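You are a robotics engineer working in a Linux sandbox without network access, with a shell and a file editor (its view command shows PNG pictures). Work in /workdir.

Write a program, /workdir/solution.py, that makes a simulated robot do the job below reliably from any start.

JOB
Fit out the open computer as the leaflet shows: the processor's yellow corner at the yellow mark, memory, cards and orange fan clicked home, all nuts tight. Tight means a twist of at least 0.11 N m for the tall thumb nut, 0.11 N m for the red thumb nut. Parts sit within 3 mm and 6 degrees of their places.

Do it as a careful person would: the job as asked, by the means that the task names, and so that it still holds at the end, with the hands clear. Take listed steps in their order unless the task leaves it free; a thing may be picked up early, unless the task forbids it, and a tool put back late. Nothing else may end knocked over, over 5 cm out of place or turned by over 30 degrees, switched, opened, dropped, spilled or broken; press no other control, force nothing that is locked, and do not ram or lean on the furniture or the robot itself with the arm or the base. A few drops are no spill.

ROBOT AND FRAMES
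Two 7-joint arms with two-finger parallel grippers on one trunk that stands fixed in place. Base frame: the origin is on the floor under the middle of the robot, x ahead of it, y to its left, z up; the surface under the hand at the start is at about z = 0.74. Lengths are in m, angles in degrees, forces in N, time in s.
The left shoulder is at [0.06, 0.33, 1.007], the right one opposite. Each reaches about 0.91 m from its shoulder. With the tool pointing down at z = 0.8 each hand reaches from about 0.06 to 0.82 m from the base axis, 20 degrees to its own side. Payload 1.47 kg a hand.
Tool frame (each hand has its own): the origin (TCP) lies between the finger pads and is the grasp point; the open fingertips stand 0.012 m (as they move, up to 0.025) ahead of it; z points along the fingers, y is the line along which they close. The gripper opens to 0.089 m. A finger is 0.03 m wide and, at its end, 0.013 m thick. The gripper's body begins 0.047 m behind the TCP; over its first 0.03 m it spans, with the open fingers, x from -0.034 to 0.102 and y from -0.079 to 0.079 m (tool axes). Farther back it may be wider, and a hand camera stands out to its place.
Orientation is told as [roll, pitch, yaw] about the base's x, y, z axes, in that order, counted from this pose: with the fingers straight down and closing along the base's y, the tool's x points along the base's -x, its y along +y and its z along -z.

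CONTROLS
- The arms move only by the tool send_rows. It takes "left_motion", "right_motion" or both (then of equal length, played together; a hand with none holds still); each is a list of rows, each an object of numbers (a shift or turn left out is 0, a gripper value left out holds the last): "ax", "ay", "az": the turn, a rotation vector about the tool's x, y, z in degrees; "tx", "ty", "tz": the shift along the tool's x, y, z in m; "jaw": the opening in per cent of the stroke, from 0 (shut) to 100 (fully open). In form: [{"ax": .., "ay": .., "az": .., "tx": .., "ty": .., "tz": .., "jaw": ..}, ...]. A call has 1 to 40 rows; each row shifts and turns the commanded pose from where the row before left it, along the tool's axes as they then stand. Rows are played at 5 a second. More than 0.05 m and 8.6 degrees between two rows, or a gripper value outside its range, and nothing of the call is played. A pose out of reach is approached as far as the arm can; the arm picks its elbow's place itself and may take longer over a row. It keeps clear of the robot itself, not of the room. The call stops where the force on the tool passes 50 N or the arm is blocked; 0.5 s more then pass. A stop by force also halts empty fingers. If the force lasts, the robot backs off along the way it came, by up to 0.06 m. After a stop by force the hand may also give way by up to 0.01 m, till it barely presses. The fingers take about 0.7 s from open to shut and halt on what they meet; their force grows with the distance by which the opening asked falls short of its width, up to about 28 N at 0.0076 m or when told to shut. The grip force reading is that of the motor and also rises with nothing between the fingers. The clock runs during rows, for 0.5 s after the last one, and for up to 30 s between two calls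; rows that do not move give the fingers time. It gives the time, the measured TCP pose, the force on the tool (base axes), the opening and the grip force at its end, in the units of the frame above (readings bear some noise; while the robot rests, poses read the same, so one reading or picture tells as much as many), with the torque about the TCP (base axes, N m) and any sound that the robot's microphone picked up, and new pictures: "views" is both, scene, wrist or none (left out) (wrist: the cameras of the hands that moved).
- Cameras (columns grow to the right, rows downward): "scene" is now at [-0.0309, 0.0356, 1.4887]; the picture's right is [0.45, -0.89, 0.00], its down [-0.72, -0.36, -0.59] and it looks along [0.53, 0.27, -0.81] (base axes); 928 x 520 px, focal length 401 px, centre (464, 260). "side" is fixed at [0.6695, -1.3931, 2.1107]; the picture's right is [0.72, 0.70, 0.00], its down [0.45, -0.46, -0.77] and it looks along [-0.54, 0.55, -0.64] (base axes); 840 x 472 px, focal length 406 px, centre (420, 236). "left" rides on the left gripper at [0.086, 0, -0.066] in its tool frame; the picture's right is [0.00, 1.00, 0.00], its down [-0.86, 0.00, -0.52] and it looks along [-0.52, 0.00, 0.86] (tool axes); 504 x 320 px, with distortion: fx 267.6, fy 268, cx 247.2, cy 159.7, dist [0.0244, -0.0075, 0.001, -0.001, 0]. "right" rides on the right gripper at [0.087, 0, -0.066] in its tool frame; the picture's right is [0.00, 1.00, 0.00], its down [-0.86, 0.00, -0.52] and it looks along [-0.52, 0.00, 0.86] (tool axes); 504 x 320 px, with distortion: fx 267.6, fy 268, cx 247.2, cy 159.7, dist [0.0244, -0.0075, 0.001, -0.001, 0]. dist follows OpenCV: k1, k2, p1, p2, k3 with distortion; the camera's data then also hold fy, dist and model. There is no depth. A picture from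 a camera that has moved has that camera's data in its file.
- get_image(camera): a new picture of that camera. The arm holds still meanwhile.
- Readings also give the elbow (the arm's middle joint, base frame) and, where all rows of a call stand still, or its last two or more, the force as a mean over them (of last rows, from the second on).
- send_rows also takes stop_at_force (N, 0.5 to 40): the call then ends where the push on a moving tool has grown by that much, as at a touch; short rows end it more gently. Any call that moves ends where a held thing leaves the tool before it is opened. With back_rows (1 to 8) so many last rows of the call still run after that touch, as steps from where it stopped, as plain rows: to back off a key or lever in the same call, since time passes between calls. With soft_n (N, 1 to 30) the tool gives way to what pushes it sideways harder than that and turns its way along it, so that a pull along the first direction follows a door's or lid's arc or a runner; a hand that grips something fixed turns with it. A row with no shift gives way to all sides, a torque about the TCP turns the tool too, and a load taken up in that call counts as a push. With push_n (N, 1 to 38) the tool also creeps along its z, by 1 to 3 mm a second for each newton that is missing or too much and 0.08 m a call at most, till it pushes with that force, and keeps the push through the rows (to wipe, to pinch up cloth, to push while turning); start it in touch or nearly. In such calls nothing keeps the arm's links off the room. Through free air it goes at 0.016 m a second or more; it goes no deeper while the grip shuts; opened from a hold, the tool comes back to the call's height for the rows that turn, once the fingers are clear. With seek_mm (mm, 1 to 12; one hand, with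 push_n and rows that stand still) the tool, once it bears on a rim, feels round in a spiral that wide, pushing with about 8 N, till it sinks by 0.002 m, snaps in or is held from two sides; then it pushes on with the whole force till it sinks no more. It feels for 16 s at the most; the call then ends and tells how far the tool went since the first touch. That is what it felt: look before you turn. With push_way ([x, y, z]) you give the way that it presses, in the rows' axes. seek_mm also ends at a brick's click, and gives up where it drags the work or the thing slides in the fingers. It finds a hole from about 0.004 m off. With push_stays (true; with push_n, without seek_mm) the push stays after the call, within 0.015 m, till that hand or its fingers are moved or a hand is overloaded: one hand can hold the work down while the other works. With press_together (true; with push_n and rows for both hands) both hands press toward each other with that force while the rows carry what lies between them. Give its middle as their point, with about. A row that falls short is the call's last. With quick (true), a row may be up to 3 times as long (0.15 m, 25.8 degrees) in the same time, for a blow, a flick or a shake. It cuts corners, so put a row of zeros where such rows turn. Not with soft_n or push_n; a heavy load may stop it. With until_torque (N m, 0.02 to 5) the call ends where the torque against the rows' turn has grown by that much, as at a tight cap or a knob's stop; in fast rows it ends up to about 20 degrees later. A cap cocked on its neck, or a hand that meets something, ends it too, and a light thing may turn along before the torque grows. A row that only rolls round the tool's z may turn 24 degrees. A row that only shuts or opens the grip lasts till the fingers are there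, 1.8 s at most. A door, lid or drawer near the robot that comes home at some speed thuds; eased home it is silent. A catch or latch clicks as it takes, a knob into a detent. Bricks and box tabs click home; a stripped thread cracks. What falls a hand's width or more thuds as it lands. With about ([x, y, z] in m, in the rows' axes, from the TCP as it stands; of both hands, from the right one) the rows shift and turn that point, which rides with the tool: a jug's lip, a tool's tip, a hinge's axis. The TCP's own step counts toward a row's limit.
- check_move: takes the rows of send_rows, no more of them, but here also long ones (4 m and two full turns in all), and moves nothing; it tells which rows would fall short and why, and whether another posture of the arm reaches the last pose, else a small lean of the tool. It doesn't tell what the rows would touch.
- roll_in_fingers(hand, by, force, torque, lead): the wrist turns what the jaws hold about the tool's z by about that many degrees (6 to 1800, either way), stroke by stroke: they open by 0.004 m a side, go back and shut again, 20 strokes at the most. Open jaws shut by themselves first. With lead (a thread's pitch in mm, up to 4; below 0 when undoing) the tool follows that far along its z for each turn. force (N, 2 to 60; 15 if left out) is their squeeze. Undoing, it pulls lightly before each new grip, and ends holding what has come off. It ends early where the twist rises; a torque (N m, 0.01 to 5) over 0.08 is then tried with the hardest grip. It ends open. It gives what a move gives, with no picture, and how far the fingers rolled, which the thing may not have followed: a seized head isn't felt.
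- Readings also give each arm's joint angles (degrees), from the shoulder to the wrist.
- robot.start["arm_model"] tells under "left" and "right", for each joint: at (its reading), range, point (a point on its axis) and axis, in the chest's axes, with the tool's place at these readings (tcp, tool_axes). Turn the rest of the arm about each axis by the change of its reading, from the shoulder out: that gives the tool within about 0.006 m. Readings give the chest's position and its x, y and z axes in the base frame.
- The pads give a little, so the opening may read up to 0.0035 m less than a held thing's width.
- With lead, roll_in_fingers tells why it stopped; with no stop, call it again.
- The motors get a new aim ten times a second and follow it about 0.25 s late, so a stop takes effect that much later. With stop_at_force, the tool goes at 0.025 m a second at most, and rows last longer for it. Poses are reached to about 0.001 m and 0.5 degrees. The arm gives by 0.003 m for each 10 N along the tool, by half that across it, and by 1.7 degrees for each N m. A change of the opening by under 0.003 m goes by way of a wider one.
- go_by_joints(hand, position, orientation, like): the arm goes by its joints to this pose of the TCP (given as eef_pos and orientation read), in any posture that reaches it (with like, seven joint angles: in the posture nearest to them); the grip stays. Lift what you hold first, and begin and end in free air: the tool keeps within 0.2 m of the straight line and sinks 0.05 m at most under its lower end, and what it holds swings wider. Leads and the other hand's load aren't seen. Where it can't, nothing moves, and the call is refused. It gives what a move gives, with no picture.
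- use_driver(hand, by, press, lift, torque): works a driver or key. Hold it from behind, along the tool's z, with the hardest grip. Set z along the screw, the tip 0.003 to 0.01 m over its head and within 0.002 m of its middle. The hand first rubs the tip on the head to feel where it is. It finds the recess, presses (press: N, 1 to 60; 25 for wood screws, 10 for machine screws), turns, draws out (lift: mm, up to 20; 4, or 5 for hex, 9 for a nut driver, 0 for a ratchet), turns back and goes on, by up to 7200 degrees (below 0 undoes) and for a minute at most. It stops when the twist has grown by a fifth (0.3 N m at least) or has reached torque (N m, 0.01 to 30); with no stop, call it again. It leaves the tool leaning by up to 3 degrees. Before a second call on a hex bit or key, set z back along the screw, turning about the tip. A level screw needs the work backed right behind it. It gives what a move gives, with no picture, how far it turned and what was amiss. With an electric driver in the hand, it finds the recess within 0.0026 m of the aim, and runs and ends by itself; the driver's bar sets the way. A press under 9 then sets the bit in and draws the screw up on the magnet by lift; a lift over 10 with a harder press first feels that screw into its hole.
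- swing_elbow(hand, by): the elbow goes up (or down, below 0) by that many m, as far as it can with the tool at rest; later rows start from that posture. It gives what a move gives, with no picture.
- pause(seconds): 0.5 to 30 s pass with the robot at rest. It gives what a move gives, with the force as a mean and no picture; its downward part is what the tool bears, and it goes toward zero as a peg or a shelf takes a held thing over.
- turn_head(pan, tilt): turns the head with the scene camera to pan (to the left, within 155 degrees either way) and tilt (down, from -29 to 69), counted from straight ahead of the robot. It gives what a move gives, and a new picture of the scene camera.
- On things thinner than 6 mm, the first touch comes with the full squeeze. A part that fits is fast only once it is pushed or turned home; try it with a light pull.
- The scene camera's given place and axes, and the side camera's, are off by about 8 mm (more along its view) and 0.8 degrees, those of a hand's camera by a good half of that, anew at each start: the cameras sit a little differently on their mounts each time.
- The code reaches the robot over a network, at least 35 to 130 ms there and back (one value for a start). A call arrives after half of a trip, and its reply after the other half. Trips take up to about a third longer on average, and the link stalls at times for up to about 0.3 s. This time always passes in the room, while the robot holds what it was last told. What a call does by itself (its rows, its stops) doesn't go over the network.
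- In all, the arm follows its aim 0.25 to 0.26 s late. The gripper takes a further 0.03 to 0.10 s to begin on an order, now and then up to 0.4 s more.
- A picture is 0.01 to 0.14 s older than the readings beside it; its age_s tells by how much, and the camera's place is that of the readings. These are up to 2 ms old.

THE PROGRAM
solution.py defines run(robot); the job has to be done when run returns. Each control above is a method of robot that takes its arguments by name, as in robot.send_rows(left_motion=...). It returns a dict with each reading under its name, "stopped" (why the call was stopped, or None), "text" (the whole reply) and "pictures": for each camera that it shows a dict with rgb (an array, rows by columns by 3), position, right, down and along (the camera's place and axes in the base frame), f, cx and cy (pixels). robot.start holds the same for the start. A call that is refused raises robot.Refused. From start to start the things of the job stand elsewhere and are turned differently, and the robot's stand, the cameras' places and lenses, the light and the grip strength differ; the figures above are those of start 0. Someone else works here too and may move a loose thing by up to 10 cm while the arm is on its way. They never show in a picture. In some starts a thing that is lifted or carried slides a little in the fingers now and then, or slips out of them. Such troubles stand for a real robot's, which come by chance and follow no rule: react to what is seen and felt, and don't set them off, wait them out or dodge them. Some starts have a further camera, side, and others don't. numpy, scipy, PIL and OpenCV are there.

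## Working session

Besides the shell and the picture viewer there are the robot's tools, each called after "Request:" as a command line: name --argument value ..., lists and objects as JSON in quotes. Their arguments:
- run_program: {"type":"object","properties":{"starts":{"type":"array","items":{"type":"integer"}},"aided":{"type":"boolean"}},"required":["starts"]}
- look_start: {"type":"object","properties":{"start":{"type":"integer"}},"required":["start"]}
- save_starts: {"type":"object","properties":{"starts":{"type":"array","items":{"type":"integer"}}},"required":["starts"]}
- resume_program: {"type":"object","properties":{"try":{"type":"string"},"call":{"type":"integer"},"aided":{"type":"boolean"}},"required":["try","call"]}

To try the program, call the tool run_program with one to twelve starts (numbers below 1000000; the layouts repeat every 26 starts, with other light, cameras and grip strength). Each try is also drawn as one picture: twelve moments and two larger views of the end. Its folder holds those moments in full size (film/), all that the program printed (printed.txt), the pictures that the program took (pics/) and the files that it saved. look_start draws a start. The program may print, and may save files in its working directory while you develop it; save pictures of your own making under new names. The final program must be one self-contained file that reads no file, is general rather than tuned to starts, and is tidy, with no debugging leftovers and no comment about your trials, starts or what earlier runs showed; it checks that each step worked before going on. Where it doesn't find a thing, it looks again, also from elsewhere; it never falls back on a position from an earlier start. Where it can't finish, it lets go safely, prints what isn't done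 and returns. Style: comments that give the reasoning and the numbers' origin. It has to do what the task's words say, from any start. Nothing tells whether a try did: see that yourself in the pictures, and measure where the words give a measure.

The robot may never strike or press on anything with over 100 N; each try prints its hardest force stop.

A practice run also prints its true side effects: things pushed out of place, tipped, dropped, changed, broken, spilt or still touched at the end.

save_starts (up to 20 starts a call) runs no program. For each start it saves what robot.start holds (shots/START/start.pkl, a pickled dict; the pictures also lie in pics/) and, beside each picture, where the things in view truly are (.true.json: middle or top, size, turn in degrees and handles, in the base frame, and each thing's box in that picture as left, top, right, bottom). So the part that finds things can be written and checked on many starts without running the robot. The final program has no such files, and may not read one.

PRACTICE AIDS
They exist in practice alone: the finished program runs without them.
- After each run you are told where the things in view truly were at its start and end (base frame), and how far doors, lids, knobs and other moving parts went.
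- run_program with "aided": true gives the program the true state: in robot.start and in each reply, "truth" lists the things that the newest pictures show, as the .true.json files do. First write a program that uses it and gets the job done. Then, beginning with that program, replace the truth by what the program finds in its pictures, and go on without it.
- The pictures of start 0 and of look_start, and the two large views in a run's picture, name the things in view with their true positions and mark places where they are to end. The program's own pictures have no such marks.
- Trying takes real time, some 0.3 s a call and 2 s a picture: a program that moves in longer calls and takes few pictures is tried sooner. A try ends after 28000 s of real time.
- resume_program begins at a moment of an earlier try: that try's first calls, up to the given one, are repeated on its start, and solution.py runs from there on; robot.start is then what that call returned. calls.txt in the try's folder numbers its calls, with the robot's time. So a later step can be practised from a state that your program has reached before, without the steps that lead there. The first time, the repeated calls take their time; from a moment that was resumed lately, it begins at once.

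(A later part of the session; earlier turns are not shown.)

```bash
cd /workdir; dev/build.sh; mkdir -p /tmp/dry; (python3 dev/fake.py 2 12 17 23 6 8 9 10 11 13 14 15 > tmp/dry0.txt 2>&1 &) ; (python3 dev/fake.py 18 16 19 20 21 22 24 25 0 1 4 5 > tmp/dry1.txt 2>&1 &); sleep 5; cat src/00_head.py src/25_colours.py; sed -n 1,97p src/20_models.py; sed -n 147,190p src/20_models.py
```

```text
"""Fit out the open computer as its leaflet shows.

Every thing on the table has a model made of a few coloured solids.  The hand
cameras are calibrated on the case, the models are fitted to their pictures, and
the same models keep the grippers clear of everything.  Each part is then taken
home in a loop of look, plan, act and check, so a part that was moved, has slid
or has fallen is simply found and planned for again.

Lengths are in mm and poses are 4 x 4 matrices; only class Hand speaks to the
robot, in its metres.
"""
import itertools

import cv2
import numpy as np
from scipy.spatial import ConvexHull
from scipy.spatial.transform import Rotation

cv2.setNumThreads(1)
TABLE = 740.0  # height of the table top, from the task
X, Y, Z = np.eye(3)
RANDOM = np.random.default_rng(0)
# -------------------------------------------------------------------- colours
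PALETTE = [
    (CLOTH, 0.90, (-0.18, 0.11, 4.84), (0.02, 0.02, 0.24)),
    (CLOTH, 0.10, (-0.18, 0.05, 4.00), (0.04, 0.05, 0.45)),
    (CLOTH + SIDE, 1.00, (-0.18, 0.11, 4.83), (0.02, 0.02, 0.23)),
    (GREEN, 0.41, (-0.70, -0.47, 4.11), (0.12, 0.08, 0.28)),
    (GREEN, 0.35, (-0.98, -0.70, 4.15), (0.08, 0.08, 0.21)),
    (GREEN, 0.24, (-0.38, -0.26, 4.41), (0.17, 0.11, 0.29)),
    (GREEN + SIDE, 0.74, (-0.49, -0.57, 3.59), (0.26, 0.23, 0.33)),
    (GREEN + SIDE, 0.26, (-0.08, -0.08, 4.57), (0.07, 0.06, 0.27)),
    (BLUE, 0.49, (-0.69, 0.59, 4.48), (0.13, 0.04, 0.25)),
    (BLUE, 0.28, (-0.45, 0.49, 4.58), (0.11, 0.08, 0.31)),
    (BLUE, 0.23, (-0.68, 0.84, 3.67), (0.18, 0.14, 0.30)),
    (BLUE + SIDE, 0.61, (0.04, 0.24, 3.24), (0.17, 0.22, 0.46)),
    (BLUE + SIDE, 0.39, (-0.53, 0.66, 3.74), (0.28, 0.17, 0.43)),
    (RED, 1.00, (1.21, -0.21, 4.29), (0.15, 0.06, 0.19)),
    (RED + SIDE, 1.00, (1.25, -0.23, 3.78), (0.26, 0.16, 0.36)),
    (YELLOW, 0.69, (0.13, -1.51, 4.88), (0.02, 0.26, 0.17)),
    (YELLOW, 0.31, (0.10, -0.82, 5.03), (0.04, 0.20, 0.18)),
    (YELLOW + SIDE, 0.52, (0.21, -0.93, 3.57), (0.12, 0.45, 0.37)),
    (YELLOW + SIDE, 0.48, (0.13, -1.30, 4.69), (0.04, 0.40, 0.34)),
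    (ORANGE, 0.43, (0.96, -0.67, 4.31), (0.14, 0.16, 0.32)),
    (ORANGE, 0.39, (0.68, -0.35, 4.84), (0.07, 0.12, 0.23)),
    (ORANGE, 0.19, (1.32, -0.18, 3.28), (0.39, 0.19, 0.36)),
    (ORANGE + SIDE, 0.44, (0.94, -0.68, 4.35), (0.13, 0.15, 0.30)),
    (ORANGE + SIDE, 0.38, (0.68, -0.35, 4.83), (0.07, 0.11, 0.22)),
    (ORANGE + SIDE, 0.18, (1.28, -0.23, 3.31), (0.37, 0.22, 0.37)),
    (WOOD, 0.25, (0.22, -0.44, 4.66), (0.03, 0.07, 0.19)),
    (WOOD, 0.20, (0.28, -0.61, 4.33), (0.04, 0.08, 0.24)),
    (WOOD, 0.35, (0.36, -0.60, 4.00), (0.06, 0.11, 0.26)),
    (WOOD, 0.20, (0.44, -0.56, 3.50), (0.08, 0.16, 0.34)),
    (WOOD + SIDE, 0.51, (0.44, -0.52, 3.41), (0.11, 0.21, 0.40)),
    (WOOD + SIDE, 0.36, (0.23, -0.48, 4.29), (0.05, 0.11, 0.31)),
    (WOOD + SIDE, 0.13, (0.02, -0.08, 4.28), (0.08, 0.11, 0.31)),
    (BLACK, 0.54, (0.05, -0.08, 3.75), (0.05, 0.05, 0.37)),
    (BLACK, 0.46, (-0.01, 0.00, 4.38), (0.04, 0.04, 0.27)),
    (BLACK + SIDE, 1.00, (-0.01, -0.03, 3.10), (0.09, 0.09, 0.51)),
    (DARK, 0.66, (-0.03, 0.02, 4.55), (0.03, 0.03, 0.30)),
    (DARK, 0.15, (-0.02, -0.02, 4.95), (0.03, 0.04, 0.20)),
    (DARK, 0.19, (0.00, -0.06, 3.93), (0.05, 0.05, 0.27)),
    (DARK + SIDE, 0.72, (-0.10, 0.04, 3.61), (0.06, 0.05, 0.47)),
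    (DARK + SIDE, 0.28, (0.10, -0.17, 3.81), (0.07, 0.10, 0.45)),
    (METAL, 0.72, (-0.02, -0.05, 4.85), (0.03, 0.04, 0.32)),
    (METAL, 0.28, (0.05, -0.19, 3.75), (0.05, 0.08, 0.45)),
    (METAL + SIDE, 0.45, (-0.06, -0.02, 4.45), (0.06, 0.08, 0.32)),
    (METAL + SIDE, 0.30, (-0.03, -0.19, 4.05), (0.08, 0.10, 0.35)),
    (METAL + SIDE, 0.25, (0.24, -0.32, 3.85), (0.25, 0.16, 0.29)),
    (WHITE, 0.80, (-0.01, -0.06, 5.07), (0.03, 0.03, 0.21)),
    (WHITE, 0.20, (0.03, -0.17, 4.33), (0.04, 0.07, 0.33)),
    (WHITE + SIDE, 0.80, (0.00, -0.05, 4.78), (0.03, 0.04, 0.34)),
    (WHITE + SIDE, 0.20, (0.05, -0.13, 4.08), (0.08, 0.11, 0.36)),
    (TEAL, 0.73, (-1.16, -0.01, 3.99), (0.17, 0.03, 0.20)),
    (TEAL, 0.27, (-0.47, -0.07, 4.09), (0.27, 0.05, 0.30)),
    (TEAL + SIDE, 0.73, (-1.15, -0.01, 4.00), (0.17, 0.03, 0.20)),
    (TEAL + SIDE, 0.27, (-0.47, -0.07, 4.09), (0.27, 0.05, 0.30)),
    (GOLD, 0.48, (0.19, -1.26, 4.57), (0.03, 0.14, 0.17)),
    (GOLD, 0.30, (0.25, -1.64, 4.50), (0.03, 0.14, 0.18)),
    (GOLD, 0.22, (0.01, -0.66, 4.54), (0.14, 0.13, 0.38)),
    (GOLD + SIDE, 0.72, (0.16, -1.21, 3.99), (0.09, 0.24, 0.23)),
    (GOLD + SIDE, 0.28, (0.01, -0.52, 4.20), (0.06, 0.25, 0.23)),
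    (VENEER, 1.00, (0.12, -0.22, 5.13), (0.03, 0.06, 0.17)),
    (VENEER + SIDE, 1.00, (0.12, -0.22, 4.20), (0.08, 0.12, 0.50)),
]
CLOTH_COLOUR = np.array([100, 122, 138.0])  # pictures are balanced so that the table has this colour


def features(rgb):
    """Log red over green, log blue over green and log brightness; the 10 tames the grain of the dark."""
    c = np.log(rgb + 10.0)
    return np.stack([c[..., 0] - c[..., 1], c[..., 2] - c[..., 1], np.log(rgb.mean(-1) + 10.0)], -1)


def likelihoods():
    """For each of 64 ** 3 colours and each shade: log of how much likelier it is there than anywhere."""
    levels = np.arange(64, dtype=np.float32) * 4 + 1.5
    f = features(np.stack(np.meshgrid(levels, levels, levels, indexing='ij'), -1).reshape(-1, 3))
    density = np.full((SHADES, len(f)), 1e-4, np.float32)
    for shade, share, mean, spread in PALETTE:
        density[shade] += share / np.prod(spread) * (1 + norm((f - mean) / spread) ** 2 / 8) ** -5.5
    density[:CLOTH] = density[CLOTH:PRINT].mean(0)
    density[PRINT:] = density[GREEN:PRINT].max(0) / 1.5  # the leaflet and the room have every colour
    return np.log(0.98 * density / density[ANY] + 0.02).T.astype(np.float16, order='C')


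LIKE = likelihoods()
# Only its small yellow corner tells the processor from a label or a glint, so yellow counts fivefold.
STRESS = np.where(np.arange(SHADES) // 2 == YELLOW // 2, 5, 1).astype(np.float32)


def colour_codes(rgb):
    c = np.clip(rgb, 0, 255).astype(np.int32) >> 2
    return c[..., 0] << 12 | c[..., 1] << 6 | c[..., 2]
# -------------------------------------------------------------------- models
# All sizes were measured in the hand cameras' pictures.  A part's frame has its origin in
# the middle of the part and, when the part is home, the axes of the case.

# A paint looks different where it faces up and where it faces sideways, so it has two shades.
SHADES, SIDE = 32, 1
(ANY, CLOTH, GREEN, BLUE, RED, YELLOW, ORANGE, WOOD, BLACK, DARK, METAL, WHITE, TEAL, GOLD,
 VENEER, PRINT) = range(0, SHADES, 2)


def box(paint, x, y, z, kind=BOX):
    """Each extent is (from, to), or one number for that much to either side of 0."""
    ends = np.array([sorted(e) if np.ndim(e) else (-e, e) for e in (x, y, z)], float)
    return Solids(pose(ends.mean(1))[None], np.diff(ends).T / 2, np.array([kind]), np.array([paint]))


def rod(paint, radius, x, y, z):
    """The one coordinate that is given as (from, to) names the axis."""
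    axis = [np.ndim(e) for e in (x, y, z)].index(1)
    solid = box(paint, radius, radius, np.ptp((x, y, z)[axis]) / 2, ROD)
    return solid.at(pose([np.mean(e) for e in (x, y, z)], (90 * Y, 90 * X, 0 * Z)[axis]))


def tray(paint, x, y, z, wall):
    """Four walls, given by their outer faces."""
    return Solids.join([box(paint, (x[0], x[0] + wall), y, z), box(paint, (x[1] - wall, x[1]), y, z),
                        box(paint, x, (y[0], y[0] + wall), z), box(paint, x, (y[1] - wall, y[1]), z)])


def edges_of(half, kind):
    """Points and directions along the edges of one solid, about 4 mm apart."""
    if kind == ROD:
        turn = np.linspace(0, 2 * np.pi, int(8 + half[0]), endpoint=False)
        c, s = np.cos(turn), np.sin(turn)
        return [np.column_stack([c * half[0], s * half[0], 0 * c + z, -s, c, 0 * c])
                for z in (-half[2], half[2])]
    ring = [(-1, -1), (1, -1), (1, 1), (-1, 1)] if kind == BOX else [(-1, -1), (1, -1), (-1, 1)]
    lines = [((*a, z), (*b, z)) for a, b in zip(ring, ring[1:] + ring[:1]) for z in (-1, 1)]
    out = []
    for a, b in half * np.array(lines + [((*a, -1), (*a, 1)) for a in ring]):
        count = int(min(norm(b - a) / 4 + 0.3, 20))
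        share = (np.arange(count)[:, None] + 1) / (count + 1)
        out.append(np.hstack([a + share * (b - a), np.tile(unit(b - a), (count, 1))]))
    return out


def skin_of(solids, count):
    """Points spread evenly over the outside: places, normals, paints and the area of each."""
    faces = 4 * solids.half.prod(1, keepdims=True) / solids.half
    pick = np.searchsorted(np.cumsum(faces) / faces.sum(), RANDOM.random(20 * count))
    which, axis = np.divmod(pick, 3)
    normal = np.eye(3)[axis] * RANDOM.choice((-1, 1), (len(pick), 1))
    p = np.where(normal != 0, normal, RANDOM.uniform(-1, 1, normal.shape))
    curved = (solids.kind[which] == ROD) & (axis < 2)
    p[curved, :2] = normal[curved, :2] = unit(p[curved, :2])
    R = solids.T[which, :3, :3]
    normal = np.einsum('nij,nj->ni', R, normal)
    p = np.einsum('nij,nj->ni', R, p * solids.half[which]) + solids.T[which, :3, 3]
    keep = np.flatnonzero(solids.contain(p - 0.02 * normal) & ~solids.contain(p + 0.02 * normal))
    area = 2 * faces.sum() * len(keep) / len(p)
    # Farthest-point thinning spreads them much more evenly than chance would.
    spots, chosen = np.hstack([p, 5 * normal])[keep], [0]
    gap = norm(spots - spots[0])
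    while len(chosen) < min(count, len(keep)):
        chosen.append(gap.argmax())
        gap = np.minimum(gap, norm(spots - spots[chosen[-1]]))
    keep = keep[chosen]
    return p[keep], normal[keep], solids.paint[which[keep]], area / len(keep)


def resting_sides(solids, edge_points):
    """The directions that may point up on a table: faces of the hull with the centre of mass over them."""
    hull = ConvexHull(np.vstack([edge_points, *solids[solids.kind != ROD].corners()])).equations
    centre = np.average(solids.T[:, :3, 3], 0, solids.half.prod(1))
    feet = centre - (hull[:, :3] @ centre + hull[:, 3])[:, None] * hull[:, :3]
    return -hull[(feet @ hull[:, :3].T + hull[:, 3]).max(1) < 1e-3, :3]


class Model:
    """The solids of a thing, with sample points on their edges and on their outside."""

    def __init__(self, name, solids, points=160, loose=True, yaw=180):
        self.name, self.solids, self.loose, self.yaw = name, Solids.join(solids), loose, yaw
        edges = [np.vstack(edges_of(h, k)) for h, k in zip(self.solids.half, self.solids.kind)]
        self.edge_point = np.vstack([apply(T, e[:, :3]) for T, e in zip(self.solids.T, edges)])
        self.edge_way = np.vstack([e[:, 3:] @ T[:3, :3].T for T, e in zip(self.solids.T, edges)])
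        self.skin, self.normal, self.paint, self.area = skin_of(self.solids, points)
        self.shades = np.union1d(self.paint, self.paint + SIDE)
        self.corners = self.solids.corners().reshape(-1, 3)
        self.radius = norm(self.corners).max()
        self.ups = resting_sides(self.solids, self.edge_point) if loose else Z[None]
        # Turned about its first solid, which is its most striking one, it looks much the same.
        pivot = pose(self.solids.T[0, :3, 3])
        turns = [0 * Z, 180 * Z, 180 * X, 180 * Y, 90 * Z, -90 * Z, 90 * X, -90 * X]
        self.lookalikes = pivot @ pose(turn=turns[:8 if loose else 1 + yaw // 180]) @ inverse(pivot)


NETWORK = Model('network card', [
    box(GREEN, (-35.5, 36.5), (4.8, 6.4), (-24.6, 28)), box(GOLD, (2, 23.2), (4.8, 6.4), (-32, -24.6)),
    box(METAL, (-36.5, -35.5), (-8.7, 8), (-24.6, 32)), box(DARK, (-1.9, 24), (-1.6, 4.8), (-2.4, 23.3)),
    box(METAL, (-35.5, -17.7), (-7.8, 4.8), (-12.3, 1.2))])
CASE_FAN = Model('case fan', [box(BLACK, 12.2, 29.5, 29.6), rod(METAL, 11.5, (-12.4, 12.4), 0, 0)])
DISK = Model('disk drive', [
    box(METAL, 50, 4.7, 35), box(WHITE, 36, 4.75, (-20, 13)), box(TEAL, 36, 4.75, (13, 25))])
BAR = Model('clamp bar', [box(YELLOW, 9, 60, 5), *(rod(BLACK, 2.8, 0, y, (-5.05, 5.05)) for y in (-48.2, 48.2))])
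SUPPLY = Model('power supply', [box(DARK, 74.8, 20, 41), box(WHITE, 35.5, 20.05, (-12.7, 27))])

RACK = Model('rack', [
    box(WOOD, 143.5, 80.5, (0, 10.5)),
    *(box(WOOD, (x - 4.5, x + 4.5), 70, (10, 18.5)) for x in (-126.5, -84.5)),
    *(box(WOOD, (x - 8, x + 8), (46 * s, 63 * s), (10, 30)) for x in (-126.5, -84.5) for s in (-1, 1)),
    box(WOOD, (-46, -37), (-15.5, 18.5), (10, 18.5)), box(WOOD, (-57, -38), (45.5, 56.5), (10, 19)),
    box(WOOD, (-4, 5), 48, (10, 18.5)), box(WOOD, (-14, -6), 41, (10, 23)),
    *(box(WOOD, (x - 8.5, x + 8.5), 54, (10, 25.7)) for x in (42.3, 84.3, 126.3))], points=300, loose=False)
PEG_BOARD = Model('peg board', [box(WOOD, 110, 24.8, (0, 9.7)), box(WOOD, (75, 95.5), 10, (9.7, 18))], loose=False)
LEAFLET = Model('leaflet', [
    box(WHITE, (0, 4), 209, (4, 340)).at(spin(Y, 30)), box(PRINT, (-0.1, 1), 200, (13, 330)).at(spin(Y, 30)),
    box(WHITE, (0, 180), 209, (0, 4))], points=400, loose=False, yaw=15)
# Where parts normally stand in the rack; a search begins there as well as everywhere else.
RACK_SLOTS = {MEMORY: pose([(-126.8, 0, 28), (-84.8, 0, 28)]), NETWORK: pose([(-48.8, 13, 44)], -90 * Z),
              GRAPHICS: pose([(-6.2, 7.5, 44)], -90 * Z), DISK: pose([(x, 0, 47) for x in (42.5, 84.5, 126.5)], 90 * Z)}


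def fingertip(width):
    """How far the fingertips stand ahead of the TCP; they swing on 55 mm links."""
    return np.sqrt(55 ** 2 - (width / 2 - 9.035) ** 2) - 30.039


def fingers(width):
    """Each is a pad with a rib on its back, under two links; the outer one's size was measured by touch."""
    y, tip = width / 2, fingertip(width)
    one = Solids.join([box(ANY, 16, (y, y + 6), (tip - 41, tip)), box(ANY, 9, (y, y + 12.5), (tip - 41, tip - 5)),
                       box(ANY, 15, (y, y + 20), (tip - 70, tip - 38)), box(ANY, 11, (y, y + 36), (tip - 70, tip - 37))])
    return Solids.join([one, one.at(spin(Z, 180))])


# The gripper's body with its two outer knuckles, which stand out at any opening, and the wrist's end.
PALM = Solids.join([box(ANY, 8, 76, (-57, -43)), box(ANY, 8, 84, (-90, -57)), box(ANY, (-27, 36), 51, (-155, -47)),
                    box(ANY, (-57, -27), 17, (-120, -84)), rod(ANY, 42, 0, 0, (-270, -155))])
CAMERA = Solids.join([box(ANY, (73, 111), 21, (-100, -67)), box(ANY, (36, 90), 17, (-128, -95))])
```

```bash
cd /workdir; sed -n 1,147p src/10_geometry.py; awk 'length>125{print FILENAME":"FNR": "length}' src/*.py | tr '\n' ' '; python3 -m pyflakes dev/sol.py 2>&1 | head; cat dev/build.sh
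```

```text
# ------------------------------------------------------------------ geometry

def pose(position=(0, 0, 0), turn=(0, 0, 0)):
    """Pose(s) from position(s) and rotation vector(s) in degrees."""
    position, turn = np.broadcast_arrays(np.asarray(position, float), np.asarray(turn, float))
    T = np.zeros(position.shape[:-1] + (4, 4))
    rotation = Rotation.from_rotvec(turn.reshape(-1, 3).copy(), degrees=True)
    T[..., :3, :3] = rotation.as_matrix().reshape(turn.shape[:-1] + (3, 3))
    T[..., :3, 3] = position
    T[..., 3, 3] = 1
    return T


def spin(axis, degrees):
    return pose(turn=np.multiply.outer(degrees, axis))


def frame(z, y, position=(0, 0, 0)):
    """The pose whose z and y axes are the given perpendicular unit vectors."""
    T = pose(position)
    T[:3, :3] = np.column_stack([np.cross(y, z), y, z])
    return T


def inverse(T):
    out = T.copy()
    out[..., :3, :3] = np.swapaxes(T[..., :3, :3], -1, -2)
    out[..., :3, 3] = -np.einsum('...ji,...j->...i', T[..., :3, :3], T[..., :3, 3])
    return out


def apply(T, points):
    """Points (n, 3) carried by one pose or by each of a stack of poses."""
    return points @ np.swapaxes(T[..., :3, :3], -1, -2) + T[..., None, :3, 3]


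def shifted(T, by):
    step = np.zeros((*np.shape(by)[:-1], 4, 4))
    step[..., :3, 3] = by
    return T + step


def nudged(T, step):
    """Pose(s) shifted by step[:3] and turned in place by step[3:], in base axes."""
    out = pose(turn=step[..., 3:]) @ T
    out[..., :3, 3] = T[..., :3, 3] + step[..., :3]
    return out


def turn_of(T):
    """Rotation vector(s) of pose(s), in degrees."""
    flat = Rotation.from_matrix(T[..., :3, :3].reshape(-1, 3, 3)).as_rotvec(degrees=True)
    return flat.reshape(T.shape[:-2] + (3,))


def difference(T, start):
    """The step by which nudged() takes `start` to T."""
    return np.append((T - start)[:3, 3], turn_of(T @ inverse(start)))


def norm(v):
    return np.sqrt(np.einsum('...i,...i', v, v))


def unit(v):
    return v / (norm(v)[..., None] + 1e-12)


def angle(a, b):
    """Angle between unit vectors, in degrees."""
    return np.degrees(np.arccos(np.clip(np.sum(a * b, -1), -1, 1)))


BOX, ROD, WEDGE = range(3)


class Solids:
    """Boxes, rods (round about their z) and wedges (the half of a box at its -x -y corner)."""

    def __init__(self, T, half, kind, paint):
        self.T, self.half, self.kind, self.paint = T, half, kind, paint

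    @staticmethod
    def join(many):
        return Solids(*(np.concatenate([getattr(s, name) for s in many])
                        for name in ('T', 'half', 'kind', 'paint')))

    def __getitem__(self, which):
        return Solids(self.T[which], self.half[which], self.kind[which], self.paint[which])

    def __len__(self):
        return len(self.half)

    def at(self, T):
        return Solids(T @ self.T, self.half, self.kind, self.paint)

    def corners(self):
        signs = np.array(list(itertools.product((-1, 1), repeat=3)))
        return apply(self.T, signs * self.half[:, None])

    def contain(self, points):
        """Whether each point lies inside any of the solids."""
        p = apply(inverse(self.T), points) / self.half[:, None]
        kind = self.kind[:, None]
        return ((np.abs(p).max(-1) < 1) & ((kind != ROD) | (norm(p[..., :2]) < 1))
                & ((kind != WEDGE) | (p[..., 0] + p[..., 1] < 0))).any(0)


def cast(rays, solids):
    """Depth and index (-1 for none) of the first solid on each ray (x, y, 1) from the origin."""
    depth, index = np.full(len(rays), 1e6), np.full(len(rays), -1)
    if not len(rays):
        return depth, index
    # Only rays within the bounds of a solid's projected corners are tested against it.
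    corners = solids.corners()
    ahead = corners[..., 2] > 1
    flat = corners[..., :2] / np.maximum(corners[..., 2:], 1)
    low, high = flat.min(1).astype(np.float32), flat.max(1).astype(np.float32)
    x, y = rays[:, 0].astype(np.float32), rays[:, 1].astype(np.float32)
    near = np.flatnonzero(ahead.any(1) & (low[:, 0] < x.max()) & (high[:, 0] > x.min())
                          & (low[:, 1] < y.max()) & (high[:, 1] > y.min()))
    low, high = low[near], high[near]
    s, r = np.nonzero((x > low[:, :1]) & (x < high[:, :1]) & (y > low[:, 1:]) & (y < high[:, 1:]))
    s = near[s]
    # In a solid's own frame, scaled to the unit cube, a ray is o + t d.
    back = (inverse(solids.T)[:, :3] / solids.half[:, :, None]).transpose(1, 2, 0)
    o = back[:, 3][:, s]
    d = back[:, 0][:, s] * x[r] + back[:, 1][:, s] * y[r] + back[:, 2][:, s] + 1e-12
    middle, reach = -o / d, 1 / np.abs(d)
    enter, leave = (middle - reach).max(0), (middle + reach).min(0)
    k = np.flatnonzero(solids.kind[s] == ROD)
    a = d[0, k] ** 2 + d[1, k] ** 2
    b = -(o[0, k] * d[0, k] + o[1, k] * d[1, k]) / a
    root = np.sqrt(np.maximum(b * b - (o[0, k] ** 2 + o[1, k] ** 2 - 1) / a, 0))
    enter[k], leave[k] = np.maximum(enter[k], b - root), np.minimum(leave[k], b + root)
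    k = np.flatnonzero(solids.kind[s] == WEDGE)
    slope = d[0, k] + d[1, k]
    cut = -(o[0, k] + o[1, k]) / slope
    enter[k] = np.where(slope < 0, np.maximum(enter[k], cut), enter[k])
    leave[k] = np.where(slope > 0, np.minimum(leave[k], cut), leave[k])
    k = np.flatnonzero((enter < leave) & (enter > 0))
    np.minimum.at(depth, r[k], enter[k])
    k = k[enter[k] == depth[r[k]]]
    index[r[k]] = s[k]
    return depth, index


src/35_fit.py:93: 132 src/40_search.py:40: 129 src/40_search.py:140: 127 src/50_arms.py:110: 131 src/55_parts.py:76: 160 src/55_parts.py:79: 170 src/60_bench.py:68: 129 src/60_bench.py:82: 128 src/62_eyes.py:9: 132 src/62_eyes.py:90: 128 src/62_eyes.py:126: 128 src/62_eyes.py:187: 131 src/80_work.py:129: 132 src/80_work.py:149: 126 src/80_work.py:180: 127 src/80_work.py:266: 130 src/80_work.py:276: 128 
python3.13: No module named pyflakes
#!/bin/bash
cd /workdir; python - <<'P'
import glob,os
t='dev/sol.%d'%os.getpid()
open(t,'w').write('\n\n'.join(open(f).read().strip('\n')+'\n' for f in sorted(glob.glob('src/*.py'))))
os.replace(t,'dev/sol.py')
P
```

```bash
cd /workdir; awk 'length>120{print FILENAME":"FNR":"$0}' src/*.py | sed 's/^src\///'; cat tmp/dry?.txt | cut -c1-420
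```

```text
20_models.py:182:                       box(ANY, 15, (y, y + 20), (tip - 70, tip - 38)), box(ANY, 11, (y, y + 36), (tip - 70, tip - 37))])
30_views.py:75:        normal = p * ((np.abs(p) > 0.999) | ((solids.kind[hit] == ROD) & (np.abs(p[:, 2]) < 0.999))[:, None] * (X + Y > 0))
35_fit.py:93:                    J = (lowest(thing.model, nudged(thing.T, np.eye(6) / 2)) - lowest(thing.model, nudged(thing.T, -np.eye(6) / 2)))
40_search.py:40:        column, row = ((points[..., i] * scale * float(self.view.focal[i]) + float(self.view.centre[i] + 1) / 2).astype(np.int32)
40_search.py:140:    return max(np.sum(gain * far), 1) / np.sqrt(seen + 1) * np.interp(gap_of(thing, others), (-15, -5, 3, 8), (0.3, 1, 1, 0.7))
40_search.py:227:    for T, most, spread in ((at_rest(thing), 2.5 if thing.model.loose else np.inf, LEVEL), (levelled(thing), 1.0, PLUMB)):
50_arms.py:47:        bulge = wrist + 52 * self.axes[5] * np.sign(self.axes[5] @ np.cross(Z, wrist - self.shoulder) * self.shoulder[1])
50_arms.py:99:            J = free * np.concatenate([np.cross(axes, now[..., :3, 3] - points), np.cross(axes, 250 * now[..., :3, 2])], -1)
50_arms.py:102:            step = np.degrees(np.linalg.solve(J @ np.swapaxes(J, -1, -2) + 100 * np.eye(7), J @ miss[..., None])[..., 0])
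50_arms.py:110:                  + np.interp(np.abs(joints[..., 4]), (70, 140), (0, 2)) + np.interp(excess, (-33, -8, 0), (0, 0.7, 1.5))[:, None])
50_arms.py:134:        return tool_pose(1000 * np.array(self.readings[self.name + '_eef_pos']), self.readings[self.name + '_orientation'])
55_parts.py:19:                set(np.minimum(depths, deep - (1.5 if deep < 7 else 3))), np.radians(range(-60, 61, 15)), offsets, (1, -1)):
55_parts.py:68:                (Y, (X, -X), 10.5, 10.5, (2, 9.5), (22,), ROUND)], (Z, -Z, X), 6), dict(lean=0, turns=range(0, 360, 30))),
55_parts.py:76:                (Z, (Y,), (2, 23.2), (-4, 6.4), (-32, 28)), (Z, (Y,), (-26, -8), (-4, 6.4), (-24.6, 28))], (Y, -Y), 4), dict(push=15, clicks=True, turns=(0,))),
55_parts.py:79:                 (Z, (Y,), (-33.9, 49.1), (-6, 6.4), (-32, 27.7)), (Z, (Y,), (-62, -44), (-6, 6.4), (-24.6, 27.7))], (Y, -Y), 4), dict(push=15, clicks=True, turns=(0,))),
55_parts.py:80:    (CASE_FAN, ([(X, (Z, Y, -Y), 12.4, 29.5, 29.6, (14, 22, 32)), (Y, (Z, X, -X), 12.4, 29.5, 29.6, (14, 22))], AXES, 20),
55_parts.py:84:    (SUPPLY, ([(Y, ABOUT_Y, 74.8, 20.05, 41, (22, 32, 42)), (Z, (Y, -Y), 74.8, 20.05, 41, (32,))], AXES, 17), dict(fall=3)))}
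60_bench.py:11:FROM_ABOVE, FROM_ASIDE = ((spin(Z, range(0, 360, 30))[:, None] @ pose(turn=leans) @ DOWN).reshape(-1, 4, 4) for leans in (
60_bench.py:25:        self.things = [self.case, self.leaflet, self.rack] + [Thing(model) for model in (  # the large ones are sought first
60_bench.py:68:        return self.leaflet.T is not None and clearance(box(ANY, 3, 3, 3), pose(spot), solids_of([self.leaflet]), 300 * Z)[0] < 0
60_bench.py:74:        tops = Model('table', [box(CLOTH, *extents, slab), box(VENEER, (x0, x1), (y0 - 40, y0 - 8), slab)], 1, loose=False)
60_bench.py:82:            box(ANY, (x0 + 300, FAR), (-FAR, y0 - 135), TABLE + 165), box(ANY, (x0 + 390, FAR), (-FAR, y0 - 210), TABLE + 305)])
60_bench.py:93:        if (norm(path - path[0] - share * (path[-1] - path[0])).max() > 150 or path[:, 2].min() < path[[0, -1], 2].min() - 35
62_eyes.py:9:FAR_SLIDES = np.array([(x, 0, z, 0, swing, 0) for x in range(-24, 25, 8) for z in range(-8, 41, 8) for swing in range(-72, 73, 12)])
62_eyes.py:90:        for least, floating, bands, free in ((0.55, 8, 1, 1), (0.45, 8, 2, 0), (0.45, 8, 4, 1), (0.33, 25, 3, 1))[:3 + patient]:
62_eyes.py:103:                    if plausible and met > least if model.loose else met > (0.1 if like > 0.8 or model is RACK else 0.2):
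62_eyes.py:126:        close = self.look_at(hand, apply(bench.case.T, np.array([(-90, 40, 0), (-90, -60, 0), (60, -60, 0), (60, 60, 0)])), 260)
62_eyes.py:136:        corner = min(apply(bench.case.T, CASE.corners * (0.7, 0.7, 0)), key=lambda p: norm(p - bench.right.arm.shoulder))
62_eyes.py:187:        hand = min(self.bench.hands, key=lambda h: norm(spots[0] - h.arm.shoulder) + 80 * (h.name == 'right') + FAR * bool(h.load))
70_plan.py:146:            cost = (self.put_down + np.interp(room, (7, 15, 50), (99, 1.5, 0)) + np.interp(edge, (10, 20, 70), (99, 1.5, 0))
70_plan.py:159:                total += (ease(parts[few, None], self.grips[some], fixed, bench.hands) + onward[:, None, some]).min((0, 2))
70_plan.py:170:        costs = self.hand_over + apart(held, self.grips) + (self.onward + self.doubts(giver.load))[bench.hands.index(taker)]
80_work.py:129:            if (norm((above - hand.meant)[:3, 3]) > 2 and hand.slide(above, TOUCH)) or hand.slide(goal(kind.depth + height), TOUCH):
80_work.py:149:        share = self.eyes.locate_seated(thing, views + [self.eyes.look(hand)], home @ pose((kind.depth - 1) * kind.round * Z))
80_work.py:180:            hand.call('roll_in_fingers', hand=hand.name, by=int(900 * sign), force=20, torque=torque, lead=float(PITCH * sign))
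80_work.py:254:        """Draw a part that cannot be gripped where it lies to where it can, or else toward the robot and into the open."""
80_work.py:266:        blocked += 50 * (np.isinf(hand.arm.course(fixed, shifted(tools, -ways / 2), tools)[1].min(1)) | (edge < min(edge[0], 15)))
80_work.py:276:        """Draw the top of a part that is nearly home over its place; press till it clicks, or rub it round till it drops in."""
```

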